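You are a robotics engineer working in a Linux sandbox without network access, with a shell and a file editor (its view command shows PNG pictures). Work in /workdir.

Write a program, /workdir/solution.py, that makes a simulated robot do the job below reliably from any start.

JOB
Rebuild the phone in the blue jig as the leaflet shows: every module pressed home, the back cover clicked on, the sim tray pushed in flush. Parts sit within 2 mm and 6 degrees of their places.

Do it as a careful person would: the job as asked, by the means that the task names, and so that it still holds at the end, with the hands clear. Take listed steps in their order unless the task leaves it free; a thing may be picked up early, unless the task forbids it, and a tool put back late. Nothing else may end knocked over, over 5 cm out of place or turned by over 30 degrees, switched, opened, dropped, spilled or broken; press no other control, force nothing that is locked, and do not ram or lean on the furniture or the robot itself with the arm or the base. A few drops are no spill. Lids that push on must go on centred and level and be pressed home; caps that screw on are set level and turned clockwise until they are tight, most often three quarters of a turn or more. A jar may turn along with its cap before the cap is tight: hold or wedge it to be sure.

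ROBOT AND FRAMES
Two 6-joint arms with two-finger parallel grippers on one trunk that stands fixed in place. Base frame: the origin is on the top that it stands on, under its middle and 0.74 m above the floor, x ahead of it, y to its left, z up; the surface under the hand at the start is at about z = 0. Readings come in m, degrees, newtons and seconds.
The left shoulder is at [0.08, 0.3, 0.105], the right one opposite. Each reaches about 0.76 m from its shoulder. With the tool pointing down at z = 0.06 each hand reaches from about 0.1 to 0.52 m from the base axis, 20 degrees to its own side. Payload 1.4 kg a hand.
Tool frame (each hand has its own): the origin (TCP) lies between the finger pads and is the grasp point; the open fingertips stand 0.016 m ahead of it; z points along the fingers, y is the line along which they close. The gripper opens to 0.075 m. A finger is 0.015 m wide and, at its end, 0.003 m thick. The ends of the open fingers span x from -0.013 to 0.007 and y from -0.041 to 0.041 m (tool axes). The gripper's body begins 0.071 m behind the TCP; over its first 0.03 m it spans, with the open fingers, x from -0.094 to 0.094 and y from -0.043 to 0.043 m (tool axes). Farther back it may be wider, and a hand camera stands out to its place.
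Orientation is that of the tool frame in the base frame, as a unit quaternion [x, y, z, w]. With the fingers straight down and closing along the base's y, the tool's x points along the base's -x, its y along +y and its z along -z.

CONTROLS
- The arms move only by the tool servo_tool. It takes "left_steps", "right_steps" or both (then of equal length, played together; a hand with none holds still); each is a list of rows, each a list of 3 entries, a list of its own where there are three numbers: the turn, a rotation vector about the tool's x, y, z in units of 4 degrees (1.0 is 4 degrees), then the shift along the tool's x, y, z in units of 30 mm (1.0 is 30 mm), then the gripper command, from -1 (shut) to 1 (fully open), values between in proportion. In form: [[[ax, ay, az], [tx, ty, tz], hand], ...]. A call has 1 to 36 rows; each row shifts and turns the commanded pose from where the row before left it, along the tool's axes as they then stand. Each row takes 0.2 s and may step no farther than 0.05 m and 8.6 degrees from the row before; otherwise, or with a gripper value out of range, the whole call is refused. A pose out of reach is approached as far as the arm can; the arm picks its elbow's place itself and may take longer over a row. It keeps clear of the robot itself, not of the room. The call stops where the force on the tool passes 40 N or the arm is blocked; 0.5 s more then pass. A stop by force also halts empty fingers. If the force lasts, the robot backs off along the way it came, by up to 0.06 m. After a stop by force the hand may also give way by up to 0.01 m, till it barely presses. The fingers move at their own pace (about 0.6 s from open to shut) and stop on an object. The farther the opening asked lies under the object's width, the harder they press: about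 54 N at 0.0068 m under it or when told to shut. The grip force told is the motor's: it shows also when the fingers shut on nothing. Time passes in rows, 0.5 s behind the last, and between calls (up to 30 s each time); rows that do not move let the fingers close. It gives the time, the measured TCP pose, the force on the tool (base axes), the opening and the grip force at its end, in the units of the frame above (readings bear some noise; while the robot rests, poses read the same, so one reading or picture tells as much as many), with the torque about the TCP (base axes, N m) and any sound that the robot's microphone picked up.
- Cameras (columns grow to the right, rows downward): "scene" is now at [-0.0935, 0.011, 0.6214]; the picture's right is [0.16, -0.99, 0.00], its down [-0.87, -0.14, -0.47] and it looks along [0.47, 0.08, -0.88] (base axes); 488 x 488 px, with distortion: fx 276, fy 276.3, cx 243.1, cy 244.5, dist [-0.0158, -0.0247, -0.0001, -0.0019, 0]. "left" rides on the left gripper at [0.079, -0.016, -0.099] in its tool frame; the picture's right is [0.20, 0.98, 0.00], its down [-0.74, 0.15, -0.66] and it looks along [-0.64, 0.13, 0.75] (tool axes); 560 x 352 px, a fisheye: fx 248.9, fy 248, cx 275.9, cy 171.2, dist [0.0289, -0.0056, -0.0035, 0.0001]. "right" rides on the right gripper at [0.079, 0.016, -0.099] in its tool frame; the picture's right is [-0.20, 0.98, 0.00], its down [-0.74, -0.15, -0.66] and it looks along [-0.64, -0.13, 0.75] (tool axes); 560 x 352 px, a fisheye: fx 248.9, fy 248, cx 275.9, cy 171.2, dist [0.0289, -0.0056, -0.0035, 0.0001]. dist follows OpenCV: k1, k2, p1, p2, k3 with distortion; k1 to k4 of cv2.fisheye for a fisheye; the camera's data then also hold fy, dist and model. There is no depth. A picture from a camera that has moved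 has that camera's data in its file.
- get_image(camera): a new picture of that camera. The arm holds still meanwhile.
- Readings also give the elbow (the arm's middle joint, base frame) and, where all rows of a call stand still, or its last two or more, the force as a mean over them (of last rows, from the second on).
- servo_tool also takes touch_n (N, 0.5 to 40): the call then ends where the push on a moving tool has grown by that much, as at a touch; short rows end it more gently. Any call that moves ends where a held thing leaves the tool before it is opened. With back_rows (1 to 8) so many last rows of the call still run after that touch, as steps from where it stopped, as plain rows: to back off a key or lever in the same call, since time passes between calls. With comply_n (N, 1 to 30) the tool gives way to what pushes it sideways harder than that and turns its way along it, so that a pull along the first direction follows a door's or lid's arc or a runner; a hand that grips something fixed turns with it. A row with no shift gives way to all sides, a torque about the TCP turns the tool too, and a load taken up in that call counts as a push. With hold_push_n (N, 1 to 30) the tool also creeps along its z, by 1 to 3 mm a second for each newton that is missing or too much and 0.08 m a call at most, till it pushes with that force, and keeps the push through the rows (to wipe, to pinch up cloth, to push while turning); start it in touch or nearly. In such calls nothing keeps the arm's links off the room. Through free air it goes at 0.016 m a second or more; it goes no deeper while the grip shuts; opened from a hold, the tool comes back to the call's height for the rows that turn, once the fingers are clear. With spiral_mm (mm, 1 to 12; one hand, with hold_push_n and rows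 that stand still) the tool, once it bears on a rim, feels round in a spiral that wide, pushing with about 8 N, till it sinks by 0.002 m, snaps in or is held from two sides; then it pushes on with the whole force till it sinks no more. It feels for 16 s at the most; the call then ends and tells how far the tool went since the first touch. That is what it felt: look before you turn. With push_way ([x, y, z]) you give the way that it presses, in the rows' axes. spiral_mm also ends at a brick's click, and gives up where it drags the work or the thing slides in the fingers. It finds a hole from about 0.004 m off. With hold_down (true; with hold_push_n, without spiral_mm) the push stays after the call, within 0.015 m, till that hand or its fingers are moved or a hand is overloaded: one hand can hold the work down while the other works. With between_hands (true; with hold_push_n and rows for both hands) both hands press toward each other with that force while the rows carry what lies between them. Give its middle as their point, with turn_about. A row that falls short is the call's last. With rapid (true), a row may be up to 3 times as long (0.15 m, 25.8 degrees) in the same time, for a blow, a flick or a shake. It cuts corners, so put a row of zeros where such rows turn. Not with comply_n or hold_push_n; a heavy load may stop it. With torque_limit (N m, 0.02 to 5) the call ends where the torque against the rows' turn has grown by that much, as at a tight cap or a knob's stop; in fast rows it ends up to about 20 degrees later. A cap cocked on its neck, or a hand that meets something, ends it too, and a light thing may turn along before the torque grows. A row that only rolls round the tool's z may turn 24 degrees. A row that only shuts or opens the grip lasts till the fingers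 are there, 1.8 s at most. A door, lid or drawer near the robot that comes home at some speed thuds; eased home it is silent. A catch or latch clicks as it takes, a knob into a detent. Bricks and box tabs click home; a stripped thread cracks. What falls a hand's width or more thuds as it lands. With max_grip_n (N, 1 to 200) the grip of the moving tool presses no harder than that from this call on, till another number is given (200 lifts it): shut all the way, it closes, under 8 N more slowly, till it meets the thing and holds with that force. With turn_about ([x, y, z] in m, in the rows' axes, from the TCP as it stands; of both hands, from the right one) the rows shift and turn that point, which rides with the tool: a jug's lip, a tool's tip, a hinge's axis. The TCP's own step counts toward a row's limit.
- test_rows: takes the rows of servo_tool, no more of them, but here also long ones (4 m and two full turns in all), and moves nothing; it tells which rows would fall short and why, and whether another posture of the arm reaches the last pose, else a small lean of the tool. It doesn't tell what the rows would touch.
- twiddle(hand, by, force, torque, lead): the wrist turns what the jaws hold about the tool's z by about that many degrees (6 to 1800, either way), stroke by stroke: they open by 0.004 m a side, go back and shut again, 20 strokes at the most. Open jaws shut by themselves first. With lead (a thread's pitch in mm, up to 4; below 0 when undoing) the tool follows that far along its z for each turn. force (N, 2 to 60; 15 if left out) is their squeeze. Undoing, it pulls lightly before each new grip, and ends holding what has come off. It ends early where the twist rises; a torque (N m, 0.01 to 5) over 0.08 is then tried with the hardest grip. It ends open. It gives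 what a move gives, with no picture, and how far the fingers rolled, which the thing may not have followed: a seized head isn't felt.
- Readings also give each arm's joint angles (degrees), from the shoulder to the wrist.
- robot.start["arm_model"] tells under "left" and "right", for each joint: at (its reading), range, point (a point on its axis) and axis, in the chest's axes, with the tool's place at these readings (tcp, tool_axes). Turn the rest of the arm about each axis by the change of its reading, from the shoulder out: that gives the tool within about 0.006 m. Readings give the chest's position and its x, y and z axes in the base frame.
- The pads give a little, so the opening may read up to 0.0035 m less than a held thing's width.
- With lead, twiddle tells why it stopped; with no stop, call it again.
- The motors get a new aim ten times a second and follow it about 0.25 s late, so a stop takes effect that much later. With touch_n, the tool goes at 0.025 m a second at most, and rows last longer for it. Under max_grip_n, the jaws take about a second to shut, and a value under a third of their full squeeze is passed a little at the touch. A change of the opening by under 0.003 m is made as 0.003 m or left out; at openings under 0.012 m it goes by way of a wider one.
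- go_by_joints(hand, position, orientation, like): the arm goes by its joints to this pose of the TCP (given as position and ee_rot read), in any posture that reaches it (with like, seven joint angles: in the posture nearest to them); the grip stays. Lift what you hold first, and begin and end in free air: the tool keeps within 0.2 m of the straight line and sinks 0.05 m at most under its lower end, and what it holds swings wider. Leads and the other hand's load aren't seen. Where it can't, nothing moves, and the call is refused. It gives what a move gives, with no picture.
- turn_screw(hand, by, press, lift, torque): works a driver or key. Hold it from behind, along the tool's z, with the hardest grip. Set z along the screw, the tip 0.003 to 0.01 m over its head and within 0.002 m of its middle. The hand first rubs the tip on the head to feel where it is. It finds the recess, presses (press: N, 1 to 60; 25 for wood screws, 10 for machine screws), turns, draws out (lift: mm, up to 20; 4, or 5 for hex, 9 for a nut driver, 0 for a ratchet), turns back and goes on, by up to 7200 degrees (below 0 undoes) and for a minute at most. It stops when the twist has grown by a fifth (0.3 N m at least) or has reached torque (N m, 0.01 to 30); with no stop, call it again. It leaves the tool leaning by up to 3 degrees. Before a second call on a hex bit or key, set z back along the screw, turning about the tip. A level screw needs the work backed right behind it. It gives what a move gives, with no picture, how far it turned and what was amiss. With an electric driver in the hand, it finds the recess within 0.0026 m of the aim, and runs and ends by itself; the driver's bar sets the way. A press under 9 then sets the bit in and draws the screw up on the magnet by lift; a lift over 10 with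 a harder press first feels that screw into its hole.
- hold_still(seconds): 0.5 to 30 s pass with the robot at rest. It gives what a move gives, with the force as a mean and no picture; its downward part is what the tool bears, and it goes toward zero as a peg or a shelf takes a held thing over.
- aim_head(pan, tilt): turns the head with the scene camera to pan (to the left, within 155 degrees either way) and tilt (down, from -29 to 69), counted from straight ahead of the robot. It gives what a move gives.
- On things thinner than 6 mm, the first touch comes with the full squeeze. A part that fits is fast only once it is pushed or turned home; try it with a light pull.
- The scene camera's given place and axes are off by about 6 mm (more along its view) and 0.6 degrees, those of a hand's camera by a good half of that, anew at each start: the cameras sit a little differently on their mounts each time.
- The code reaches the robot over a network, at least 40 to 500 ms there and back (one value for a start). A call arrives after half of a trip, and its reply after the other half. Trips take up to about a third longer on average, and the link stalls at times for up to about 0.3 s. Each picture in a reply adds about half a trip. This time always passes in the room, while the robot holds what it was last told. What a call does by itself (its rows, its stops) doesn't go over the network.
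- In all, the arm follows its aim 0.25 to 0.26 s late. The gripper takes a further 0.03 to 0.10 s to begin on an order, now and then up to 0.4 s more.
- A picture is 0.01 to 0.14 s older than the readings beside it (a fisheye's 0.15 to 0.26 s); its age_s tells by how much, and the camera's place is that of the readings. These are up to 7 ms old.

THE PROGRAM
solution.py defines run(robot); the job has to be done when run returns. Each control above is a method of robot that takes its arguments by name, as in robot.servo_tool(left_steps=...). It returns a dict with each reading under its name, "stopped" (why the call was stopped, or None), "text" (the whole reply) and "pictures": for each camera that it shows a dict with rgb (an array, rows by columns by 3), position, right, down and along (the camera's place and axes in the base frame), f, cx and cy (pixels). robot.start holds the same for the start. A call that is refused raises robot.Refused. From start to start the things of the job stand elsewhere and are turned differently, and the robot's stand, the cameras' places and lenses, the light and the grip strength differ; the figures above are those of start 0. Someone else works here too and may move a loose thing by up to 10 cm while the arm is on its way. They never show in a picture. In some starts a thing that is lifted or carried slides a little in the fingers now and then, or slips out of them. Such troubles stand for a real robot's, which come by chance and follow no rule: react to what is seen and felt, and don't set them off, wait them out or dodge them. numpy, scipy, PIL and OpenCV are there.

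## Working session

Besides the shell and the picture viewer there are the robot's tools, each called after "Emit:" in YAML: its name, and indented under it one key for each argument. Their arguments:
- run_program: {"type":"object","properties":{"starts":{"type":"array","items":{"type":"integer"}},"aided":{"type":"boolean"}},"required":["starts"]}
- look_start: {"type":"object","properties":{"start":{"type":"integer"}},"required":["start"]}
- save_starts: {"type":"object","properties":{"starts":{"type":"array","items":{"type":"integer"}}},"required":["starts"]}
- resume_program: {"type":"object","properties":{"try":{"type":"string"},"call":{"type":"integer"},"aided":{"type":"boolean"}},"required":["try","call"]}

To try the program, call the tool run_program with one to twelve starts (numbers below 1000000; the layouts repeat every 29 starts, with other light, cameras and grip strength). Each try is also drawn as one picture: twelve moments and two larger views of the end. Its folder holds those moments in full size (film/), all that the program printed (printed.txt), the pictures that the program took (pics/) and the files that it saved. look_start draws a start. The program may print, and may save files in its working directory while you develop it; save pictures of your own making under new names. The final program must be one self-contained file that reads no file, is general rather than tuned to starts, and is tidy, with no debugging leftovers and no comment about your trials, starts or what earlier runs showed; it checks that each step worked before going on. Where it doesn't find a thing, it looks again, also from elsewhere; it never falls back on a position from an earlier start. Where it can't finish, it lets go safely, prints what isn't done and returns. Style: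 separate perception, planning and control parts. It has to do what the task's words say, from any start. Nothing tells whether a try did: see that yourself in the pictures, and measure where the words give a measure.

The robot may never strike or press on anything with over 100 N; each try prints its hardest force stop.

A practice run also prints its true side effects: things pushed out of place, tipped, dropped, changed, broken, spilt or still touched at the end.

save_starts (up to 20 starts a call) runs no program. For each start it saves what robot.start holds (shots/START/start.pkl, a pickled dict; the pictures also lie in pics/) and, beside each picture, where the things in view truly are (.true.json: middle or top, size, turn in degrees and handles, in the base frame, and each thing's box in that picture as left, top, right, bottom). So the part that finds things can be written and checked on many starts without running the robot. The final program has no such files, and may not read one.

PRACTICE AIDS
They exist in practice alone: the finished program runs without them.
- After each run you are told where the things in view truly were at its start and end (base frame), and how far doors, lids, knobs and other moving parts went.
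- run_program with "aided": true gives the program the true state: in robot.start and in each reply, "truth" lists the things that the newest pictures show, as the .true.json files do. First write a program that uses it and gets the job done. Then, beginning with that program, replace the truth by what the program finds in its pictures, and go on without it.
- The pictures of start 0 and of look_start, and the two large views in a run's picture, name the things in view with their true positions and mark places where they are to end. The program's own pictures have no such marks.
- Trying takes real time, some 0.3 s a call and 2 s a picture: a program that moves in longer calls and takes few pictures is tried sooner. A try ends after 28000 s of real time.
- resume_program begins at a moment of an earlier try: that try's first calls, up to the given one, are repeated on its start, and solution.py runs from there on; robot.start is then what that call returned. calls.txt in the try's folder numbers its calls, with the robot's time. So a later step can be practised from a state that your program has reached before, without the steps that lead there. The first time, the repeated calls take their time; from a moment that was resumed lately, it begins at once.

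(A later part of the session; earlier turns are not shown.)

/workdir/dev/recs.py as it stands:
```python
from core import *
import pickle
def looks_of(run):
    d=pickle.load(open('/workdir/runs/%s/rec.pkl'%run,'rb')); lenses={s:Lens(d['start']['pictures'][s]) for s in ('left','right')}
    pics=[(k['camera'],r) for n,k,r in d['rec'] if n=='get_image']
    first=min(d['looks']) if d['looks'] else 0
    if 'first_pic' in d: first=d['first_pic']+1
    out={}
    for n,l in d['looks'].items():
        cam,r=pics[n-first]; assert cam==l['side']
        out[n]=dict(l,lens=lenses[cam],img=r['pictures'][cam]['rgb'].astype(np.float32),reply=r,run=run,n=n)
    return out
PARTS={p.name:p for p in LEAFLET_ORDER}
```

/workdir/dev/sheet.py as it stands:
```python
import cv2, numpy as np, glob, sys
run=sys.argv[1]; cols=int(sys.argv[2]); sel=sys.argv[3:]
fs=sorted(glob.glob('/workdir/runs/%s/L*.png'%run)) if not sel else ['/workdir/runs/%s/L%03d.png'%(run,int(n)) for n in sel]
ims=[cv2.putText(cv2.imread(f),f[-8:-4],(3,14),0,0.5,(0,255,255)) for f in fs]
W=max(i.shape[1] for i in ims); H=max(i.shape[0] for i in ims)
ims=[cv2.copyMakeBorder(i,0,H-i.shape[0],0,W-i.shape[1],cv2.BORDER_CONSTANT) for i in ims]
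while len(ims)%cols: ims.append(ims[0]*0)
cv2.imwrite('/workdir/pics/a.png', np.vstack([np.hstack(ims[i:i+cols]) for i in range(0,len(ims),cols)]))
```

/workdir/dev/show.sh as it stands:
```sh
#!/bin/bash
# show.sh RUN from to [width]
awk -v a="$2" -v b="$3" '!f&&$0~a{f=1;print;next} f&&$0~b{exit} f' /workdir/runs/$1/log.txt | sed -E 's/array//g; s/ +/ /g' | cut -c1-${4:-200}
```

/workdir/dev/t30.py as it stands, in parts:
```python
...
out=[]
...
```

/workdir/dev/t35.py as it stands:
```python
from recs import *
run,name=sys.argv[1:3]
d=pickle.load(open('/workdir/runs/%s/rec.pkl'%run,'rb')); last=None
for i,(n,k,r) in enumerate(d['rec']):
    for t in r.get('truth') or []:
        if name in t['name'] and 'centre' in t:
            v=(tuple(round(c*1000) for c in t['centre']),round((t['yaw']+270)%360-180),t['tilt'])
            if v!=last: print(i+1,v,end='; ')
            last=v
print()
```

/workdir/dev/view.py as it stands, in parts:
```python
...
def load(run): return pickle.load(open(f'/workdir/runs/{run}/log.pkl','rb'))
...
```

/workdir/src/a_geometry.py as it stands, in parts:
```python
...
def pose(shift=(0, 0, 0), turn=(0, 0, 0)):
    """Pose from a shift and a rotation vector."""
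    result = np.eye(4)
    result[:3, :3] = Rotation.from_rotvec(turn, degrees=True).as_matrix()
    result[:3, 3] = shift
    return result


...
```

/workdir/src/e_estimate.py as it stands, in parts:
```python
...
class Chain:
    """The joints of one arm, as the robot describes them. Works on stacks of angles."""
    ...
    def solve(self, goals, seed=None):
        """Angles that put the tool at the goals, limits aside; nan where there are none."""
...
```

Emit:
run_program:
  starts: [30,39,43,36]
  aided: true

```text
start 30: the program ran to its end; ended at 756 s after 592 calls; force stops 0; side effects: none; picture: runs/024_start30/film.png
truly, at the start (base frame, m): earpiece middle [0.404, 0.253, 0.017], turned -88.0 degrees; vibration motor middle [0.353, -0.192, 0.017], turned -74.0 degrees; phone battery middle [0.288, -0.184, 0.017], turned -74.0 degrees; loaded sim tray middle [0.347, 0.225, 0.015], turned -88.0 degrees; main board middle [0.299, 0.282, 0.016], turned -88.0 degrees; shield plate middle [0.29, 0.224, 0.015], turned -88.0 degrees; radio shield middle [0.406, 0.215, 0.015], turned -88.0 degrees; large camera middle [0.361, 0.29, 0.018], turned -88.0 degrees; small camera middle [0.403, 0.291, 0.018], turned -88.0 degrees; port board middle [0.307, -0.247, 0.016], turned -74.0 degrees; loudspeaker middle [0.364, -0.231, 0.017], turned -74.0 degrees; link strip middle [0.395, -0.174, 0.017], turned -74.0 degrees; back cover middle [0.416, 0.036, 0.004], turned -89.0 degrees; board rest middle [0.344, 0.253, 0.008], turned -88.0 degrees; thumb nut middle [0.418, 0.39, 0.015], turned 90.0 degrees; beeper middle [0.362, 0.394, 0.014], turned -90.0 degrees
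truly, at the end (base frame, m): loaded sim tray middle [0.302, 0.048, 0.025], turned -90.0 degrees; back cover middle [0.318, 0.02, 0.031], turned -90.0 degrees; socket clamp middle [0.272, 0.408, 0.016], turned -90.0 degrees; coin battery middle [0.332, 0.394, 0.016], turned -90.0 degrees; beeper middle [0.362, 0.394, 0.014], turned -90.0 degrees; board rest middle [0.344, 0.253, 0.008], turned -88.0 degrees; chip rest middle [0.308, 0.44, 0.01], turned -90.0 degrees; flash drive middle [0.324, 0.458, 0.016], turned -90.0 degrees; processor middle [0.266, 0.48, 0.017], turned -90.0 degrees; hard disk middle [0.36, 0.47, 0.056], turned 0.0 degrees; thumb nut middle [0.418, 0.39, 0.015], turned 90.0 degrees; module rest middle [0.339, -0.194, 0.007], turned -74.0 degrees; thumb nut middle [0.478, 0.39, 0.015], turned 90.0 degrees; open phone frame middle [0.318, 0.02, 0.026], turned -90.0 degrees; computer test frame middle [0.333, 0.68, 0.025], turned -90.0 degrees; heat sink middle [0.488, 0.62, 0.006], turned -90.0 degrees
Trouble with the main board: the left hand did not get through: stopped in row 11 (left hand): the held thing left the tool; the commanded pose is now the measured one

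start 39: the program ran to its end; ended at 839 s after 677 calls; force stops 0; side effects: none; picture: runs/024_start39/film.png
truly, at the start (base frame, m): earpiece middle [0.389, 0.171, 0.017], turned -103.0 degrees; vibration motor middle [0.287, -0.19, 0.017], turned -115.0 degrees; phone battery middle [0.244, -0.141, 0.017], turned -115.0 degrees; loaded sim tray middle [0.327, 0.159, 0.015], turned -103.0 degrees; main board middle [0.294, 0.226, 0.016], turned -103.0 degrees; shield plate middle [0.271, 0.172, 0.015], turned -103.0 degrees; radio shield middle [0.38, 0.134, 0.015], turned -103.0 degrees; large camera middle [0.357, 0.217, 0.018], turned -103.0 degrees; small camera middle [0.398, 0.208, 0.018], turned -103.0 degrees; port board middle [0.216, -0.201, 0.016], turned -115.0 degrees; loudspeaker middle [0.269, -0.226, 0.017], turned -115.0 degrees; link strip middle [0.331, -0.204, 0.017], turned -115.0 degrees; back cover middle [0.424, -0.008, 0.004], turned 87.0 degrees; thumb nut middle [0.418, 0.39, 0.015], turned 90.0 degrees; beeper middle [0.362, 0.394, 0.014], turned -90.0 degrees; coin battery middle [0.332, 0.394, 0.016], turned -90.0 degrees
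truly, at the end (base frame, m): loaded sim tray middle [0.304, 0.048, 0.025], turned -90.0 degrees; back cover middle [0.318, 0.02, 0.031], turned -90.0 degrees; socket clamp middle [0.272, 0.408, 0.016], turned -90.0 degrees; coin battery middle [0.332, 0.394, 0.016], turned -90.0 degrees; chip rest middle [0.308, 0.44, 0.01], turned -90.0 degrees; beeper middle [0.362, 0.394, 0.014], turned -90.0 degrees; processor middle [0.266, 0.48, 0.017], turned -90.0 degrees; flash drive middle [0.324, 0.458, 0.016], turned -90.0 degrees; hard disk middle [0.36, 0.47, 0.056], turned 0.0 degrees; module rest middle [0.275, -0.182, 0.007], turned -115.0 degrees; board rest middle [0.331, 0.186, 0.008], turned -103.0 degrees; thumb nut middle [0.418, 0.39, 0.015], turned 90.0 degrees; thumb nut middle [0.478, 0.39, 0.015], turned 90.0 degrees; open phone frame middle [0.318, 0.02, 0.026], turned -90.0 degrees; computer test frame middle [0.333, 0.68, 0.025], turned -90.0 degrees; heat sink middle [0.488, 0.62, 0.006], turned -90.0 degrees
Trouble with the earpiece: the earpiece has landed beside its seat
Trouble with the earpiece: the left hand did not get through: stopped in row 2 (left hand): the held thing left the tool; the commanded pose is now the measured one
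Trouble with the earpiece: the left hand did not get through: out of reach

start 43: the program ran to its end; ended at 638 s after 559 calls; force stops 0; side effects: none; picture: runs/024_start43/film.png
truly, at the start (base frame, m): earpiece middle [0.377, 0.113, 0.017], turned -120.0 degrees; vibration motor middle [0.339, -0.296, 0.017], turned -59.0 degrees; phone battery middle [0.274, -0.305, 0.017], turned -59.0 degrees; loaded sim tray middle [0.313, 0.119, 0.015], turned -120.0 degrees; main board middle [0.301, 0.193, 0.016], turned -120.0 degrees; shield plate middle [0.264, 0.148, 0.015], turned -120.0 degrees; radio shield middle [0.358, 0.08, 0.015], turned -120.0 degrees; large camera middle [0.359, 0.167, 0.018], turned -120.0 degrees; small camera middle [0.395, 0.146, 0.018], turned -120.0 degrees; port board middle [0.309, -0.361, 0.016], turned -59.0 degrees; loudspeaker middle [0.359, -0.331, 0.017], turned -59.0 degrees; link strip middle [0.375, -0.268, 0.017], turned -59.0 degrees; back cover middle [0.433, -0.039, 0.004], turned 143.0 degrees; thumb nut middle [0.418, 0.29, 0.015], turned 90.0 degrees; hard disk middle [0.36, 0.37, 0.056], turned 0.0 degrees; beeper middle [0.362, 0.294, 0.014], turned -90.0 degrees
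truly, at the end (base frame, m): loaded sim tray middle [0.304, -0.051, 0.025], turned -90.0 degrees; back cover middle [0.318, -0.08, 0.031], turned -90.0 degrees; socket clamp middle [0.272, 0.308, 0.016], turned -90.0 degrees; processor middle [0.266, 0.38, 0.017], turned -90.0 degrees; hard disk middle [0.36, 0.37, 0.056], turned 0.0 degrees; chip rest middle [0.308, 0.34, 0.01], turned -90.0 degrees; flash drive middle [0.324, 0.358, 0.016], turned -90.0 degrees; coin battery middle [0.332, 0.294, 0.016], turned -90.0 degrees; module rest middle [0.326, -0.302, 0.007], turned -59.0 degrees; beeper middle [0.362, 0.294, 0.014], turned -90.0 degrees; thumb nut middle [0.418, 0.29, 0.015], turned 90.0 degrees; board rest middle [0.326, 0.145, 0.008], turned -120.0 degrees; thumb nut middle [0.478, 0.29, 0.015], turned 90.0 degrees; open phone frame middle [0.318, -0.08, 0.026], turned -90.0 degrees; computer test frame middle [0.333, 0.58, 0.025], turned -90.0 degrees; heat sink middle [0.488, 0.52, 0.006], turned -90.0 degrees

start 36: the program ran to its end; ended at 1049 s after 755 calls; force stops 0; side effects: none; picture: runs/024_start36/film.png
truly, at the start (base frame, m): earpiece middle [0.383, 0.307, 0.017], turned -124.0 degrees; vibration motor middle [0.369, -0.035, 0.017], turned -86.0 degrees; phone battery middle [0.308, -0.013, 0.017], turned -86.0 degrees; loaded sim tray middle [0.32, 0.318, 0.015], turned -124.0 degrees; main board middle [0.314, 0.392, 0.016], turned -124.0 degrees; shield plate middle [0.273, 0.349, 0.015], turned -124.0 degrees; radio shield middle [0.362, 0.276, 0.015], turned -124.0 degrees; large camera middle [0.369, 0.362, 0.018], turned -124.0 degrees; small camera middle [0.404, 0.339, 0.018], turned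 -124.0 degrees; port board middle [0.313, -0.079, 0.016], turned -86.0 degrees; loudspeaker middle [0.372, -0.075, 0.017], turned -86.0 degrees; link strip middle [0.415, -0.026, 0.017], turned -86.0 degrees; back cover middle [0.443, 0.123, 0.004], turned 54.0 degrees; board rest middle [0.334, 0.342, 0.008], turned -124.0 degrees; open phone frame middle [0.318, 0.12, 0.026], turned -90.0 degrees; thumb nut middle [0.418, 0.49, 0.015], turned 90.0 degrees
truly, at the end (base frame, m): back cover middle [0.318, 0.12, 0.031], turned -90.0 degrees; board rest middle [0.334, 0.342, 0.008], turned -124.0 degrees; socket clamp middle [0.272, 0.508, 0.016], turned -90.0 degrees; coin battery middle [0.332, 0.494, 0.016], turned -90.0 degrees; beeper middle [0.362, 0.494, 0.014], turned -90.0 degrees; open phone frame middle [0.318, 0.12, 0.026], turned -90.0 degrees; chip rest middle [0.308, 0.54, 0.01], turned -90.0 degrees; thumb nut middle [0.418, 0.49, 0.015], turned 90.0 degrees; flash drive middle [0.324, 0.558, 0.016], turned -90.0 degrees; hard disk middle [0.36, 0.57, 0.056], turned 0.0 degrees; processor middle [0.266, 0.58, 0.017], turned -90.0 degrees; thumb nut middle [0.478, 0.49, 0.015], turned 90.0 degrees; yellow cloth middle [0.274, -0.621, 0.003], its own corners [[0.094, -0.467, 0.003], [0.12, -0.788, 0.003], [0.443, -0.769, 0.003], [0.417, -0.447, 0.003]], 100% lying open; module rest middle [0.355, -0.034, 0.007], turned -86.0 degrees; phone leaflet middle [0.627, 0.12, 0.133], turned -90.0 degrees
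Trouble with the sim tray: the jig is not where it was
Trouble with the sim tray: the sim tray is nowhere to be seen
Trouble with the sim tray: the sim tray is nowhere to be seen
Trouble with the sim tray: the sim tray is nowhere to be seen
Trouble with the sim tray: the sim tray is nowhere to be seen
Trouble with the sim tray: the sim tray is nowhere to be seen
STOPPED the sim tray is still not in after 6 attempts
```

```bash
cd /workdir; for r in 30 39 43 36; do echo "=== $r"; grep -E "^(RESULT|TROUBLE|ADOPT|search)" runs/024_start$r/log.txt | sed -E 's/array//g; s/ +/ /g; s/np.float64//g' | cut -c1-170; done
```

```text
=== 30
RESULT port board (([318., -37., 27.]), 0.0, 0, ([25., 30.])) (([318., 20., 26.]), 0.0, 0, ([22., 30.]))
TROUBLE main board the left hand did not get through: stopped in row 11 (left hand): the held thing left the tool; the commanded pose is now the measured one
search [(0.8, 0.45, ([340., 56., 31.]), 4, 3)]
RESULT main board (([318., 49., 29.]), 0.0, 0, ([28., 31.])) (([318., 20., 26.]), 0.0, 0, ([22., 30.]))
RESULT radio shield (([333., 57., 31.]), 0.0, 0, ([29., 32.])) (([318., 20., 26.]), 0.0, 0, ([22., 30.]))
RESULT shield plate (([308., 49., 31.]), 0.0, 0, ([29., 32.])) (([318., 20., 26.]), 0.0, 0, ([22., 30.]))
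RESULT earpiece (([301., 74., 28.]), 0.0, 0, ([25., 31.])) (([318., 20., 26.]), 0.0, 0, ([22., 30.]))
RESULT small camera (([320., 74., 28.]), 2.0, 0, ([25., 32.])) (([318., 20., 26.]), 0.0, 0, ([22., 30.]))
RESULT large camera (([336., 75., 28.]), 0.0, 0, ([25., 32.])) (([318., 20., 26.]), 0.0, 0, ([22., 30.]))
RESULT vibration motor (([324., -23., 28.]), -1.0, 0, ([25., 31.])) (([318., 20., 26.]), 0.0, 0, ([22., 30.]))
RESULT loudspeaker (([304., -23., 28.]), 0.0, 0, ([25., 31.])) (([318., 20., 26.]), 0.0, 0, ([22., 30.]))
RESULT battery (([312., 7., 28.]), 0.0, 0, ([25., 31.])) (([318., 20., 26.]), 0.0, 0, ([22., 30.]))
RESULT link strip (([340., 2., 30.]), 0.0, 0, ([27., 32.])) (([318., 20., 26.]), 0.0, 0, ([22., 30.]))
RESULT back cover (([318., 20., 31.]), 0.0, 0, ([28., 35.])) (([318., 20., 26.]), 0.0, 0, ([22., 30.]))
RESULT sim tray (([302., 48., 25.]), 0.0, 0, ([25., 26.])) (([318., 20., 26.]), 0.0, 0, ([22., 30.]))
=== 39
RESULT port board (([318., -37., 27.]), 0.0, 0, ([25., 30.])) (([318., 20., 26.]), 0.0, 0, ([22., 30.]))
RESULT main board (([318., 49., 29.]), 0.0, 0, ([28., 31.])) (([318., 20., 26.]), 0.0, 0, ([22., 30.]))
RESULT radio shield (([333., 57., 31.]), 0.0, 0, ([29., 32.])) (([318., 20., 26.]), 0.0, 0, ([22., 30.]))
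RESULT shield plate (([308., 49., 31.]), 0.0, 0, ([29., 32.])) (([318., 20., 26.]), 0.0, 0, ([22., 30.]))
TROUBLE earpiece the earpiece has landed beside its seat
search [(0.94, 0.64, ([309., 74., 28.]), -3, 9), (0.94, 0.64, ([309., 74., 28.]), 177, 9)]
TROUBLE earpiece the left hand did not get through: stopped in row 2 (left hand): the held thing left the tool; the commanded pose is now the measured one
search [(0.93, 0.71, ([309., 75., 28.]), 179, 6), (0.93, 0.71, ([309., 75., 28.]), -1, 6)]
TROUBLE earpiece the left hand did not get through: out of reach
search [(0.94, 0.67, ([309., 74., 28.]), -1, 7), (0.94, 0.67, ([309., 74., 28.]), 179, 7)]
ADOPT
RESULT earpiece (([301., 75., 28.]), 0.0, 0, ([25., 31.])) (([318., 20., 26.]), 0.0, 0, ([22., 30.]))
ADOPT
RESULT small camera (([320., 75., 28.]), 0.0, 0, ([25., 32.])) (([318., 20., 26.]), 0.0, 0, ([22., 30.]))
RESULT large camera (([336., 75., 28.]), 1.0, 0, ([25., 32.])) (([318., 20., 26.]), 0.0, 0, ([22., 30.]))
RESULT vibration motor (([324., -23., 28.]), -1.0, 0, ([25., 31.])) (([318., 20., 26.]), 0.0, 0, ([22., 30.]))
RESULT loudspeaker (([304., -24., 28.]), 0.0, 0, ([25., 31.])) (([318., 20., 26.]), 0.0, 0, ([22., 30.]))
RESULT battery (([312., 8., 28.]), 0.0, 0, ([25., 31.])) (([318., 20., 26.]), 0.0, 0, ([22., 30.]))
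RESULT link strip (([340., 2., 30.]), 0.0, 0, ([27., 32.])) (([318., 20., 26.]), 0.0, 0, ([22., 30.]))
RESULT back cover (([318., 20., 31.]), 0.0, 0, ([28., 35.])) (([318., 20., 26.]), 0.0, 0, ([22., 30.]))
ADOPT
RESULT sim tray (([304., 48., 25.]), 0.0, 0, ([25., 26.])) (([318., 20., 26.]), 0.0, 0, ([22., 30.]))
=== 43
RESULT port board (([ 318., -137., 27.]), -1.0, 0, ([25., 30.])) (([318., -80., 26.]), 0.0, 0, ([22., 30.]))
RESULT main board (([318., -51., 29.]), 0.0, 0, ([28., 31.])) (([318., -80., 26.]), 0.0, 0, ([22., 30.]))
RESULT radio shield (([333., -43., 31.]), -1.0, 0, ([29., 32.])) (([318., -80., 26.]), 0.0, 0, ([22., 30.]))
RESULT shield plate (([308., -51., 31.]), 0.0, 0, ([29., 32.])) (([318., -80., 26.]), 0.0, 0, ([22., 30.]))
RESULT earpiece (([301., -25., 28.]), 0.0, 0, ([25., 31.])) (([318., -80., 26.]), 0.0, 0, ([22., 30.]))
RESULT small camera (([320., -25., 28.]), 0.0, 0, ([25., 32.])) (([318., -80., 26.]), 0.0, 0, ([22., 30.]))
RESULT large camera (([336., -25., 28.]), 2.0, 0, ([25., 32.])) (([318., -80., 26.]), 0.0, 0, ([22., 30.]))
RESULT vibration motor (([ 324., -123., 28.]), 6.0, 0, ([25., 31.])) (([318., -80., 26.]), 0.0, 0, ([22., 30.]))
RESULT loudspeaker (([ 304., -123., 28.]), 0.0, 0, ([25., 31.])) (([318., -80., 26.]), 0.0, 0, ([22., 30.]))
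RESULT battery (([313., -93., 28.]), 0.0, 0, ([25., 31.])) (([318., -80., 26.]), 0.0, 0, ([22., 30.]))
RESULT link strip (([340., -98., 30.]), 0.0, 0, ([27., 32.])) (([318., -80., 26.]), 0.0, 0, ([22., 30.]))
RESULT back cover (([318., -80., 31.]), 0.0, 0, ([28., 35.])) (([318., -80., 26.]), 0.0, 0, ([22., 30.]))
ADOPT
RESULT sim tray (([304., -51., 25.]), 0.0, 0, ([25., 26.])) (([318., -80., 26.]), 0.0, 0, ([22., 30.]))
=== 36
RESULT port board (([318., 63., 27.]), -1.0, 0, ([25., 30.])) (([318., 120., 26.]), 0.0, 0, ([22., 30.]))
RESULT main board (([318., 149., 29.]), 0.0, 0, ([28., 31.])) (([318., 120., 26.]), 0.0, 0, ([22., 30.]))
RESULT radio shield (([333., 157., 31.]), 0.0, 0, ([29., 32.])) (([318., 120., 26.]), 0.0, 0, ([22., 30.]))
RESULT shield plate (([308., 149., 31.]), 0.0, 0, ([29., 32.])) (([318., 120., 26.]), 0.0, 0, ([22., 30.]))
RESULT earpiece (([301., 174., 28.]), 0.0, 0, ([25., 31.])) (([318., 120., 26.]), 0.0, 0, ([22., 30.]))
RESULT small camera (([320., 175., 28.]), 0.0, 0, ([25., 32.])) (([318., 120., 26.]), 0.0, 0, ([22., 30.]))
RESULT large camera (([336., 175., 28.]), 0.0, 0, ([25., 32.])) (([318., 120., 26.]), 0.0, 0, ([22., 30.]))
RESULT vibration motor (([324., 76., 28.]), 0.0, 0, ([25., 31.])) (([318., 120., 26.]), 0.0, 0, ([22., 30.]))
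RESULT loudspeaker (([304., 76., 28.]), -1.0, 0, ([25., 31.])) (([318., 120., 26.]), 0.0, 0, ([22., 30.]))
RESULT battery (([313., 108., 28.]), 0.0, 0, ([25., 31.])) (([318., 120., 26.]), 0.0, 0, ([22., 30.]))
ADOPT
RESULT link strip (([341., 102., 30.]), 0.0, 0, ([27., 32.])) (([318., 120., 26.]), 0.0, 0, ([22., 30.]))
RESULT back cover (([318., 120., 31.]), 0.0, 0, ([28., 35.])) (([318., 120., 26.]), 0.0, 0, ([22., 30.]))
TROUBLE sim tray the jig is not where it was
search []
search []
search []
search []
search []
search []
search []
TROUBLE sim tray the sim tray is nowhere to be seen
search []
search []
search []
search []
search []
search []
search []
TROUBLE sim tray the sim tray is nowhere to be seen
search []
search []
search []
search []
search []
search []
search []
TROUBLE sim tray the sim tray is nowhere to be seen
search []
search []
search []
search []
search []
search []
search []
TROUBLE sim tray the sim tray is nowhere to be seen
search []
search []
search []
search []
search []
search []
search []
TROUBLE sim tray the sim tray is nowhere to be seen
```

```bash
cd /workdir && dev/show.sh 024_start39 "pick earpiece" "recover earpiece" 190; python dev/t35.py 024_start39 earpiece
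```

```text
== @161 pick earpiece left yaw 0 pitch 0 cost 0.7 wall 382
 #162 servo left rows 7 t=196.0 F=[-1.4, 0.7, 0.7] op=20.3 gf=0.0 
 #163 picture 41 left
L41 boa m0.86 s2.2 jump [-0.1 0.1 0.6] tip [62.1 -2.6 53.6] | m0.95 e0.85 px708 rel [ 0.3 -0. 0. -0. -0. 0. ] TRUE [389. 171. 17.] -13 tilt 0
 #164 servo left rows 2 t=197.6 F=[-0.2, -0.4, 0.8] op=20.3 gf=0.2 
 #165 picture 42 left
L42 boa m0.85 s2.6 jump [-0.4 -0.8 -0.2] tip [60.6 -4.1 25.2] | m0.90 e0.77 px863 rel [ 0.4 0.1 -0. 0. 0. -0.4] TRUE [389. 171. 17.] -13 tilt 0
 #166 servo left rows 3 t=199.5 F=[1.4, 0.0, 1.0] op=20.3 gf=0.1 
 #167 servo left rows 2 t=200.6 F=[1.2, -0.2, -0.1] op=20.3 gf=0.1 
 #168 picture 43 left
L43 boa m0.84 s1.0 jump [-0.3 0. -0.1] tip [59.3 -2.1 16.5] | m0.87 e0.74 px927 rel [ 0.6 0. -0. -0. 0. -0.5] TRUE [389. 171. 17.] -13 tilt 0
 #169 servo left rows 4 {'max_grip_n': 15.0} t=203.3 F=[-0.2, -0.2, -1.0] op=9.5 gf=14.5 
held off [ 1.29 0. 1.66 0. 0.26 -0. ]
 #170 servo left rows 4 t=204.8 F=[-2.6, 1.3, -2.0] op=9.5 gf=14.3 
== @170 lay_in earpiece wall 402
 #171 servo left rows 4 t=206.2 F=[-0.5, 0.6, 0.0] op=9.5 gf=14.1 
 #172 servo left rows 7 t=208.3 F=[0.1, -0.1, 0.0] op=9.5 gf=15.1 
 #173 picture 44 left
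L44 jig m0.92 s1.8 jump [-0.2 -0.2 0. ] tip [-18.4 55.3 46.2] | m0.92 e0.70 px291 rel [ 0. 0.4 19.8 -0.5 -0.4 -0.4] TRUE [301. 74. 48.] -1 tilt 0
drift [-0.54 0.08 -0.19] [ 0.04 -0.3 -0.04]
 #174 servo left rows 2 t=210.2 F=[-2.1, 1.8, 0.8] op=9.5 gf=14.5 
 #175 servo left rows 2 t=211.3 F=[-0.5, -0.2, -0.2] op=9.5 gf=14.2 
 #176 picture 45 left
L45 jig m0.91 s1.6 jump [ 0.4 0.5 -0.2] tip [-17.4 55.2 34.5] | m0.91 e0.70 px290 rel [ 1.2 0.3 8.1 -0.1 -1.1 0. ] TRUE [302. 74. 36.] 0 tilt 0
drift [-0.67 0.05 -0.16] [ 0.02 -1.09 0.02]
drop 5.466121256844689 hover 7.800000000000001
 #177 servo left rows 2 t=213.3 F=[-0.1, -0.3, -0.3] op=9.5 gf=15.0 
 #178 servo left rows 2 t=214.4 F=[0.5, 1.4, -0.3] op=9.5 gf=15.0 
 #179 servo left rows 2 t=215.4 F=[-0.3, -0.2, -0.5] op=9.5 gf=14.5 
 #180 servo left rows 2 t=216.6 F=[-0.7, 0.7, 0.0] op=9.5 gf=14.9 
 #181 servo left rows 2 t=217.7 F=[-0.9, 0.2, 0.9] op=9.5 gf=14.7 
 #182 servo left rows 2 t=218.7 F=[0.4, -1.9, 0.9] op=9.5 gf=14.7 
 #183 servo left rows 2 t=219.8 F=[-1.6, 0.2, -0.5] op=9.5 gf=13.8 
 #184 servo left rows 2 t=220.8 F=[0.3, -1.0, -0.2] op=9.5 gf=14.8 
 #185 picture 46 left
L46 jig m0.91 s0.6 jump [ 0.3 0.3 -0.1] tip [-17.8 55.7 31.5] | m0.90 e0.64 px260 rel [ 0.7 0.8 5.1 0.1 -0.4 0.4] TRUE [301. 75. 33.] 0 tilt 1
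drift [-0.63 0.05 -0.16] [ 0.02 -0.51 0.01]
 #186 servo left rows 2 t=222.8 F=[0.5, -0.1, -0.1] op=9.5 gf=14.2 
 #187 servo left rows 2 t=223.8 F=[0.5, -0.1, -0.8] op=9.5 gf=14.2 
 #188 picture 47 left
L47 jig m0.91 s1.4 jump [-0. -0.4 0.3] tip [-18. 54.6 32.1] | m0.91 e0.55 px266 rel [ 0.5 -0.4 5.7 -0.1 -0.8 -0.2] TRUE [301. 74. 34.] 0 tilt 0
drift [-0.66 0.04 -0.11] [ 0.01 -0.68 0.02]
release [-0.14 -0.4 0.12]
 #189 servo left rows 1 t=225.9 F=[-0.1, 0.7, 0.4] op=14.3 gf=0.0 
 #190 servo left rows 4 t=227.4 F=[0.1, 0.7, -0.5] op=14.3 gf=0.1 
 #191 picture 48 left
L48 jig m0.91 s1.4 jump [-0. 0.2 -0.3] tip [-18.4 54.1 42.6] | m0.88 e0.76 px567 rel [ 3.4 0.3 0.4 1. -6.1 -2.4] TRUE [304. 74. 29.] -2 tilt 9
TROUBLE earpiece the earpiece has landed beside its seat
1 ((389, 171, 17), -13, 0); 169 ((390, 172, 17), -14, 0); 170 ((390, 172, 29), -14, 0); 171 ((389, 172, 53), -14, 0); 172 ((301, 74, 48), -1, 0); 174 ((301, 75, 39), 0, 0); 175 ((302, 74, 36), 0, 0); 177 ((302, 74, 34), 0, 0); 178 ((301, 75, 33), 0, 1); 179 ((302, 74, 35), 0, 0); 180 ((301, 73, 35), 0, 0); 181 ((302, 74, 34), 0, 0); 183 ((301, 75, 33), 0, 1); 186 ((302, 75, 34), 0, 0); 187 ((301, 74, 34), 0, 0); 189 ((304, 74, 29), -2, 9); 207 ((304, 74, 29), -4, 9); 208 ((304, 75, 29), 1, 9); 240 ((305, 76, 30), 1, 8); 241 ((305, 76, 42), 1, 8); 242 ((303, 75, 47), 0, 2); 244 ((304, 76, 37), 0, 2); 245 ((303, 76, 35), 0, 2); 248 ((302, 75, 35), 0, 2); 250 ((301, 75, 31), 0, 2); 251 ((302, 75, 31), 0, 2); 252 ((302, 75, 30), 0, 2); 253 ((302, 76, 28), 0, 0); 261 ((302, 75, 28), 0, 0); 262 ((301, 75, 27), 0, 0); 263 ((301, 75, 28), 0, 0); 264 ((301, 75, 27), 0, 0); 267 ((301, 75, 28), 0, 0); 302 ((301, 75, 27), 0, 0); 304 ((301, 75, 28), 0, 0); 465 ((301, 75, 27), 0, 0); 466 ((301, 75, 28), 0, 0); 560 ((301, 75, 27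), 0, 0); 562 ((301, 75, 28), 0, 0); 594 ((302, 75, 28), 0, 0); 608 ((301, 75, 28), 0, 0); 631 ((302, 75, 28), 0, 0); 634 ((301, 75, 28), 0, 0); 654 ((302, 75, 28), 0, 0); 
```

```bash
cd /workdir && dev/show.sh 024_start36 "pick sim tray" "survey" 190; python dev/t35.py 024_start36 "sim tray"
```

```text
== @571 pick sim tray left yaw 0 pitch 30 cost 0.0 wall 1190
 #572 servo left rows 11 t=633.8 F=[0.1, -0.8, -0.3] op=32.2 gf=0.0 
 #573 picture 134 left
L134 boa m0.85 s3.4 jump [-0.8 -0.8 -1.2] tip [ -8.4 -27.8 49.8] | m0.91 e0.61 px1021 rel [ 0.5 -0.1 0. -0. -0. 0.3] TRUE [320. 318. 15.] -34 tilt 0
 #574 servo left rows 2 t=635.2 F=[0.1, -0.3, -0.3] op=26.3 gf=0.2 
 #575 picture 135 left
L135 boa m0.84 s1.8 jump [-0.2 0.3 -0.4] tip [ -7.8 -28.2 20.9] | m0.90 e0.55 px931 rel [ 0.2 -0.2 0. 0. -0. -0.1] TRUE [320. 318. 15.] -34 tilt 0
 #576 servo left rows 3 t=636.9 F=[-1.0, 0.5, -0.1] op=26.3 gf=0.1 
 #577 picture 136 left
L136 boa m0.82 s1.2 jump [ 0. -0.3 -0. ] tip [ -7.9 -28.2 12.9] | m0.87 e0.43 px901 rel [ 0.3 -0.3 0. -0. -0. 0.5] TRUE [320. 318. 15.] -34 tilt 0
 #578 servo left rows 4 {'max_grip_n': 15.0} t=639.7 F=[0.0, 0.7, -0.4] op=15.1 gf=14.3 
held off [ 0.44 -0. 0.77 0. 0.14 0. ]
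 #579 servo left rows 3 t=640.9 F=[-1.7, -1.7, -2.3] op=15.1 gf=14.3 
== @579 insert sim tray wall 1209
 #580 servo left rows 4 t=642.3 F=[1.1, 0.8, 0.0] op=15.1 gf=13.9 
 #581 servo left rows 9 t=644.7 F=[0.4, -1.1, 1.1] op=15.1 gf=14.9 
 #582 picture 137 left
L137 jig m0.66 s4.4 jump [-1.9 0. -0.4] tip [-71.2 29. 25.1] | m0.86 e0.82 px405 rel [-46. 0.3 2.2 -0.3 1. -0.3] TRUE [259. 149. 27.] 0 tilt 2
drift [-0.72 -0.04 0.1 ] [ 0.03 0.37 -0.18]
 #583 servo left rows 3 t=646.5 F=[-0.9, 0.1, -1.4] op=15.1 gf=14.4 
 #584 servo left rows 2 t=647.5 F=[-0.7, -0.3, 0.0] op=15.1 gf=14.4 
 #585 servo left rows 2 t=648.5 F=[0.8, -0.7, -0.1] op=15.1 gf=14.5 
 #586 servo left rows 2 t=649.5 F=[0.4, 0.3, 0.8] op=15.1 gf=14.4 
 #587 servo left rows 2 t=650.4 F=[0.0, 0.2, 0.8] op=15.1 gf=13.6 
 #588 servo left rows 2 t=651.4 F=[-0.9, 1.2, -0.2] op=15.1 gf=14.9 
 #589 servo left rows 2 t=652.4 F=[-0.2, 1.0, -0.2] op=15.1 gf=14.8 
 #590 servo left rows 2 t=653.4 F=[0.2, -0.5, 0.2] op=15.1 gf=14.4 
 #591 picture 138 left
L138 jig m0.65 s0.9 jump [0.2 0.5 0.2] tip [-59.6 29.5 24.5] | m0.84 e0.69 px405 rel [-33.6 0.4 1.4 -0.3 0.4 -0.1] TRUE [271. 149. 26.] 1 tilt 1
drift [-0.99 -0.02 0.19] [ 0.09 0.2 -0.11]
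 #592 servo left rows 2 t=655.0 F=[-0.6, 0.8, -0.9] op=15.1 gf=14.6 
 #593 servo left rows 2 t=656.0 F=[-0.9, 0.4, -0.8] op=15.1 gf=14.0 
 #594 servo left rows 2 t=656.9 F=[-0.1, 2.7, -0.5] op=15.1 gf=14.5 
 #595 servo left rows 2 t=657.9 F=[-0.8, -0.1, -0.1] op=15.1 gf=14.4 
 #596 picture 139 left
L139 jig m0.65 s0.5 jump [-0. 0.1 -0. ] tip [-60.1 28.9 24.5] | m0.86 e0.70 px411 rel [-34.2 -0.1 1.5 -0.2 -0.3 -0.3] TRUE [271. 149. 26.] 0 tilt 1
drift [-0.98 -0.02 0.14] [ 0.1 -0.32 -0.14]
 #597 servo left rows 3 t=659.7 F=[-0.4, 0.1, 0.0] op=15.1 gf=14.2 
insert 2 [-1.06 0.5 -0.2 ]
 #598 servo left rows 4 t=661.1 F=[-1.8, 0.0, 0.3] op=15.1 gf=14.2 
insert -1 [-2.46 1.32 -1.64]
 #599 servo left rows 4 t=662.5 F=[-2.6, 0.6, -0.5] op=15.1 gf=14.5 
insert -4 [-5.65 0.89 -2.4 ]
 #600 servo left rows 6 t=664.2 F=[-2.5, -0.8, -1.7] op=15.1 gf=14.3 
insert -7 [-5.08 2.25 -2.91]
 #601 servo left rows 3 t=665.4 F=[1.1, 0.2, 0.4] op=15.1 gf=14.5 
 #602 servo left rows 2 t=666.4 F=[-0.3, 0.2, -0.2] op=15.1 gf=14.4 
 #603 picture 140 left
L140 jig m0.64 s0.9 jump [-0.1 0.6 0.1] tip [-60.4 29.4 25.1] | m0.80 e0.75 px400 rel [-34.7 0.4 1.9 -0.3 1.2 0. ] TRUE [270. 149. 27.] 1 tilt 1
drift [-0.74 -0.02 0.13] [ 0.09 1.17 -0.14]
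 #604 servo left rows 3 t=668.2 F=[-0.5, 0.8, -0.2] op=15.1 gf=14.8 
insert 2 [-0.83 0.5 0.6 ]
 #605 servo left rows 3 t=669.4 F=[-1.3, 0.8, 0.2] op=15.1 gf=14.3 
insert -1 [-1.49 0.94 0.6 ]
 #606 servo left rows 4 t=670.8 F=[-0.7, 0.1, -0.2] op=15.1 gf=14.6 
insert -4 [-1.56 1.05 0.6 ]
 #607 servo left rows 4 t=672.1 F=[-0.9, 0.6, -1.6] op=15.1 gf=14.8 
insert -7 [-1. 0.44 0.81]
 #608 servo left rows 4 t=673.5 F=[-1.4, 0.7, 0.6] op=15.1 gf=14.6 
 #609 servo left rows 1 t=674.5 F=[-0.1, -0.2, -0.3] op=20.2 gf=0.0 
 #610 servo left rows 6 t=676.3 F=[1.1, -0.6, 0.1] op=20.2 gf=0.1 
 #611 picture 141 left
L141 jig m0.65 s1.5 jump [-0.4 0.2 -0.2] tip [-67.7 28.8 22.9] | m0.94 e0.58 px387 rel [-17.9 0.1 0. -0.2 -0.4 0.1] TRUE [287. 149. 25.] 1 tilt 2
== @611 push_flush sim tray wall 1276
 #612 test every row is in reach
 #613 servo left rows 4 t=678.2 F=[-0.8, 0.2, 0.6] op=0.0 gf=6.9 
 #614 servo left rows 2 t=679.2 F=[-0.8, -0.9, -0.1] op=0.0 gf=6.7 
 #615 servo left rows 2 t=680.1 F=[-0.5, -0.1, 0.1] op=0.0 gf=6.8 
 #616 servo left rows 2 t=681.1 F=[0.7, -0.2, -0.5] op=0.0 gf=6.6 
 #617 servo left rows 2 t=682.1 F=[-1.4, 0.5, -0.2] op=0.0 gf=6.6 
 #618 picture 142 left
L142 jig m0.59 s3.3 jump [ 0.2 0.3 -0.2] tip [-56.5 29.4 21.5]
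 #619 servo left rows 4 t=683.9 F=[-0.7, 3.1, -1.7] op=0.0 gf=7.2 
 #620 servo left rows 5 t=685.5 F=[-1.5, 1.4, 0.1] op=0.0 gf=5.7 
 #621 servo left rows 5 t=687.1 F=[-0.6, -0.3, -0.5] op=0.0 gf=6.7 
 #622 servo left rows 5 t=688.7 F=[-2.6, 0.4, 0.9] op=0.0 gf=6.9 
 #623 servo left rows 6 t=690.5 F=[-4.4, -1.0, -0.7] op=0.0 gf=6.7 
 #624 servo left rows 5 t=692.1 F=[-1.8, 0.5, 3.0] op=0.0 gf=7.2 
pushed [-0.09 0.99 -1.62] 0.0952497255147935
 #625 servo left rows 6 t=693.9 F=[1.2, -0.7, 0.3] op=0.0 gf=6.5 
 #626 servo left rows 1 t=695.0 F=[-0.2, 0.2, -0.3] op=44.5 gf=0.1 
 #627 picture 143 left
L143 jig m0.56 s3.3 jump [0. 0. 0.] tip [-57.3 29.1 20.8] | m0.74 e0.33 px289 rel [-5. 0.1 -0. -0. -0.6 -0.3] TRUE [304. 149. 25.] 0 tilt 0
 #628 picture 144 left
L144 jig m0.57 s3.3 jump [0. 0. 0.] tip [-57.3 29.1 20.8] | m0.74 e0.31 px295 rel [-5.6 0.2 -0. -0. -0.6 -0.6] TRUE [304. 149. 25.] 0 tilt 0
TROUBLE sim tray the jig is not where it was
== @628 recover sim tray wall 1312
1 ((320, 318, 15), -34, 0); 578 ((321, 318, 15), -33, 2); 579 ((320, 317, 27), -33, 2); 580 ((321, 317, 55), -33, 2); 581 ((259, 149, 27), 0, 2); 583 ((271, 150, 26), 1, 1); 584 ((270, 150, 26), 1, 1); 585 ((271, 151, 27), 1, 1); 586 ((271, 150, 26), 1, 1); 588 ((270, 150, 26), 0, 1); 589 ((271, 149, 27), 1, 1); 590 ((271, 149, 26), 1, 1); 592 ((269, 149, 24), 0, 1); 593 ((272, 148, 28), 1, 2); 594 ((271, 148, 27), 1, 1); 595 ((271, 149, 26), 0, 1); 597 ((272, 149, 25), 1, 1); 598 ((273, 149, 24), 0, 1); 599 ((273, 149, 22), 0, 2); 600 ((277, 151, 22), 0, 2); 601 ((270, 150, 27), 0, 1); 602 ((270, 149, 27), 1, 1); 604 ((273, 149, 26), 1, 1); 605 ((275, 149, 26), 1, 1); 606 ((278, 149, 26), 1, 1); 607 ((281, 149, 26), 1, 1); 608 ((287, 149, 25), 1, 1); 609 ((287, 149, 25), 1, 2); 620 ((292, 149, 25), 0,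 0); 621 ((299, 149, 25), 0, 0); 622 ((304, 149, 25), 0, 0); 623 ((304, 149, 26), 0, 1); 624 ((304, 149, 25), 0, 0); 
```

```bash
cd /workdir && cat > dev/t42.py <<'EOF'
from recs import *
for run in sys.argv[1:]:
    d=pickle.load(open('/workdir/runs/%s/rec.pkl'%run,'rb')); last=None; out={'close':[],'open':[]}
    for i,(n,k,r) in enumerate(d['rec']):
        if n=='servo_tool' and last is not None:
            h='left' if 'left_steps' in k else 'right'; rows=k[h+'_steps']
            if max(abs(np.array(x[:2])).max() for x in rows)<1e-6:
                dp=(np.array(r[h+'_position'])-last[h+'_position'])*1000
                kind='close' if 'max_grip_n' in k else 'open' if r[h+'_opening']>last[h+'_opening'] and last[h+'_opening']>0.003 else None
                if kind: out[kind].append('%d:%s'%(i+1,','.join('%.1f'%v for v in dp)))
        if 'left_position' in r: last=r
    for k,v in out.items(): print(run,k,' '.join(v))
EOF
cd dev; python t42.py 024_start39 024_start43 024_start36; cd ..; python dev/sheet.py 024_start36 2 137 141 143; cat dev/t30.py
```

```text
024_start39 close 13:-0.7,0.1,-0.7 51:-0.3,0.7,-2.1 89:-0.3,-0.1,-1.4 124:-1.0,0.4,-1.9 169:-0.2,0.9,-1.2 207:0.1,0.7,0.2 209:-0.2,-0.1,-0.2 240:0.9,0.7,1.0 281:0.4,-0.3,-0.5 315:-1.0,-0.3,-1.6 348:-0.8,-0.1,-1.5 386:-0.4,-0.1,-0.6 420:-0.3,-0.4,-1.2 480:-0.3,0.0,-1.4 524:0.2,0.4,-1.8 579:-0.1,-0.2,0.4
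024_start39 open 29:0.7,-0.5,0.1 67:-0.1,0.2,0.1 104:-0.1,0.0,-0.4 146:0.5,0.2,0.2 189:0.3,-0.5,-0.3 253:0.4,0.2,-0.1 295:-0.2,0.1,0.0 327:0.0,-0.2,0.0 361:-0.1,0.3,0.3 398:-0.3,0.8,-0.7 452:0.1,0.0,2.1 500:0.1,0.0,0.0 542:0.1,-0.2,-0.3 657:1.2,-1.6,-0.2
024_start43 close 13:0.3,-0.2,-0.3 53:0.0,-0.2,0.1 92:-0.9,-0.3,-2.7 151:-0.2,-0.5,0.0 189:-0.7,0.3,-1.3 234:-0.8,0.0,-0.9 276:1.3,0.1,0.3 308:-0.9,-0.5,-1.5 346:-0.1,0.0,-1.6 387:0.0,0.4,-0.1 430:-0.2,0.2,-1.8 472:-0.4,0.1,-1.1 512:0.4,0.1,-0.1
024_start43 open 31:0.1,0.1,0.0 66:-0.2,0.5,1.3 109:0.1,0.5,-1.2 160:0.5,-0.1,2.3 208:-0.4,-0.2,0.1 254:1.1,-0.1,1.1 286:-0.3,0.2,-0.1 322:-0.1,-0.1,0.0 365:-0.3,0.3,0.0 403:0.0,0.1,0.1 444:0.3,0.2,0.4 484:0.1,-0.5,-0.2 536:0.2,-0.6,0.6
024_start36 close 14:0.1,0.9,1.5 80:0.2,0.3,1.7 121:0.1,0.3,0.9 155:-0.4,0.1,0.5 192:-0.6,-0.1,-1.6 242:0.0,0.5,-0.7 279:0.8,0.1,-0.1 332:0.4,-0.1,0.5 393:-0.3,-1.1,0.4 442:-0.3,0.4,1.8 480:-0.1,-0.3,0.5 529:1.0,0.0,0.2 578:-0.2,0.2,-0.6
024_start36 open 55:-0.2,-0.3,-0.3 94:0.1,-0.1,0.0 131:-0.6,0.4,0.6 169:0.0,-0.1,-0.1 215:0.2,-0.2,0.7 254:0.0,0.0,-0.4 303:0.2,0.5,-0.1 358:0.5,0.0,0.0 414:-0.6,0.3,-1.7 452:0.1,0.6,-0.6 505:0.0,0.0,0.0 549:-0.1,-0.1,-1.6 609:0.8,0.0,-0.9
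import sys; sys.path.insert(0,'/workdir/dev')
from recs import *
out=[]
for a in sys.argv[1:]:
    run,n=a.split(':'); l=looks_of(run)[int(n)]
    S=FIXTURES.get(l['fixture'],[])+[s for k,w in l['parts'].items() if w['holder']==l['fixture'] for s in moved(PARTS[k].solids,w['pose'])]
    B=[Body(S,l['anchor'],(3,3,3,2,2,2)),Body(finger_solids(l['opening'],0.3)+PALM,l['mount'],mask=True)]
    fit_bodies(l['lens'],l['img'],B,4)
    w=window_of(l['lens'],B[:1],8); s=Comparison(l['lens'],l['img'],B,w); print(B[0].match)
    out+=[((x.clip(0,255)/255)**0.8*255).astype(np.uint8)[::-1,::-1] for x in (s.seen,s.model)]
mont(out,2,'/workdir/pics/a.png',2.2)
```

```bash
cd /workdir && cat > dev/joints.py <<'EOF'
from recs import *
def tool_of(r,h):
    T=np.eye(4); T[:3,:3]=Rotation.from_quat(r[h+'_ee_rot']).as_matrix(); T[:3,3]=np.array(r[h+'_position'])*1000; return T
def history(run):
    """per servo call: dict(i,h,q0,q1,c0,cs(list of commands),k,r,last)"""
    d=pickle.load(open('/workdir/runs/%s/rec.pkl'%run,'rb')); st=d['start']; out=[]
    ch={h:Chain(st['arm_model'][h],st['chest position']) for h in ('left','right')}
    C={h:tool_of(st,h) for h in ch}; q={h:ch[h].solve(C[h]) for h in ch}; last=st; prev={h:None for h in ch}
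    for i,(n,k,r) in enumerate(d['rec']):
        if n=='servo_tool':
            h='left' if 'left_steps' in k else 'right'; Ts=[C[h]]
            for a,t,g in k[h+'_steps']: Ts.append(Ts[-1]@pose(np.array(t)*30,np.array(a)*4))
            q0=ch[h].solve(tool_of(last,h),q[h]); q1=ch[h].solve(tool_of(r,h),np.array(r[h+'_joint angles'])[ch[h].used])
            cs=ch[h].solve(np.array([Ts[0],Ts[-1]]),np.array([q0,q1]))
            out.append(dict(i=i+1,h=h,q0=q0,q1=q1,qprev=q[h],c0=cs[0],c1=cs[1],k=k,r=r,last=last,ch=ch[h],zero=max(abs(np.array(x[:2])).max() for x in k[h+'_steps'])<1e-6,rows=len(Ts)-1,before=d['rec'][i-1][0]))
            C[h]=tool_of(r,h) if r['stopped'] or 'out of reach' in r['text'] else Ts[-1]; q[h]=q1
        if 'left_position' in r: last=r
    return out
EOF
cat > dev/t43.py <<'EOF'
from joints import *
for run in sys.argv[1:]:
    for e in history(run):
        if 'max_grip_n' in e['k']: print(e['i'],e['h'][0],'slack before',(e['c0']-e['q0'])[:4],'cmd change',(e['c1']-e['c0'])[:4],'moved',(e['q1']-e['q0'])[:4],'crept',(e['q0']-e['qprev'])[1:3])
EOF
cd dev; python t43.py 024_start43 022_start9
```

```text
13 r slack before [ 0.06  0.35 -0.37  0.04] cmd change [-0.  0. -0.  0.] moved [-0.09  0.13 -0.08 -0.  ] crept [0. 0.]
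53 l slack before [ 0.08  0.33 -0.33  0.13] cmd change [-0.  0. -0.  0.] moved [ 0.03  0.01 -0.03  0.03] crept [0. 0.]
92 l slack before [ 0.08  0.32  0.04 -0.09] cmd change [-0.  0. -0.  0.] moved [ 0.08 -0.01  0.65 -0.68] crept [0. 0.]
151 l slack before [ 0.33  0.09 -0.11 -0.05] cmd change [ 0.  0. -0.  0.] moved [ 0.14 -0.07  0.06 -0.1 ] crept [0. 0.]
189 l slack before [-0.04  0.35 -0.1   0.04] cmd change [ 0.  0. -0.  0.] moved [-0.04  0.33 -0.14  0.25] crept [0. 0.]
234 l slack before [ 0.42 -0.11  0.25 -0.16] cmd change [ 0.  0. -0.  0.] moved [ 0.05 -0.11  0.39 -0.27] crept [0. 0.]
276 l slack before [-0.1   0.36 -0.35 -0.12] cmd change [ 0.  0. -0.  0.] moved [-0.13  0.1  -0.23 -0.  ] crept [0. 0.]
308 r slack before [-0.16 -0.06  0.45 -0.35] cmd change [-0.  0. -0.  0.] moved [-0.05  0.02  0.37 -0.27] crept [0. 0.]
346 r slack before [ 0.18  0.44 -0.02 -0.21] cmd change [-0.  0. -0.  0.] moved [-0.01  0.42 -0.12  0.06] crept [0. 0.]
387 r slack before [ 0.18  0.54 -0.26 -0.27] cmd change [-0.  0. -0.  0.] moved [ 0.21  0.28 -0.18  0.13] crept [0. 0.]
430 r slack before [ 0.13  0.9  -0.45  0.15] cmd change [-0.  0. -0.  0.] moved [ 0.1   0.45 -0.11  0.06] crept [0. 0.]
472 r slack before [ 0.07  0.5  -0.31  0.07] cmd change [ 0.  0. -0.  0.] moved [-0.    0.25 -0.16  0.15] crept [0. 0.]
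512 l slack before [-0.08  0.49 -0.58  0.29] cmd change [ 0.  0. -0.  0.] moved [-0.07  0.27 -0.29  0.27] crept [0. 0.]
10 r slack before [-0.08 -0.24 -0.1  -0.09] cmd change [-0.06  0.19  0.1  -0.08] moved [-0.08 -0.26  0.37 -0.36] crept [0. 0.]
59 l slack before [ 0.04 -0.02 -0.01  0.11] cmd change [ 0.09 -0.09 -0.17  0.01] moved [ 0.22  0.2  -0.36  0.16] crept [0. 0.]
100 l slack before [-0.01  0.3  -0.12  0.03] cmd change [ 0.12 -0.26 -0.21  0.08] moved [ 0.11 -0.04  0.01 -0.2 ] crept [0. 0.]
130 l slack before [-0.23  0.07  0.03 -0.09] cmd change [ 0.3   0.11 -0.09 -0.  ] moved [-0.   -0.04  0.04 -0.01] crept [0. 0.]
167 l slack before [ 0.16  0.31 -0.35  0.07] cmd change [-0.3  -0.29  0.17 -0.09] moved [-0.22 -0.01 -0.1  -0.11] crept [0. 0.]
205 l slack before [ 0.4  -0.23  0.31 -0.22] cmd change [-0.35 -0.03 -0.47  0.5 ] moved [-0.03 -0.03 -0.2   0.23] crept [0. 0.]
254 l slack before [ 0.06  0.14 -0.31  0.43] cmd change [-0.13 -0.4   0.25 -0.17] moved [-0.09 -0.02 -0.    0.02] crept [0. 0.]
293 r slack before [-0.01  0.7  -1.08  0.7 ] cmd change [-0.2  -0.43  0.34 -0.25] moved [-0.22  0.38 -0.61  0.48] crept [0. 0.]
331 r slack before [ 0.31  0.45 -0.58  0.37] cmd change [-0.29 -0.35  0.26 -0.22] moved [-0.12  0.12 -0.   -0.01] crept [0. 0.]
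376 r slack before [-0.08 -0.36  0.09  0.19] cmd change [-0.1   0.27 -0.05 -0.19] moved [-0.25 -0.12  0.02  0.07] crept [0. 0.]
425 r slack before [-0.2  -0.22 -0.1   0.24] cmd change [ 0.26  0.12  0.24 -0.25] moved [ 0.04 -0.33  0.39 -0.08] crept [0. 0.]
477 l slack before [ 0.05 -0.29  0.05 -0.01] cmd change [-0.21  0.33 -0.19  0.1 ] moved [-0.06  0.04  0.07 -0.04] crept [0. 0.]
524 l slack before [-0.14 -0.21 -0.46  0.68] cmd change [ 0.28 -0.15  0.12 -0.06] moved [ 0.19  0.06 -0.23  0.43] crept [0. 0.]
```

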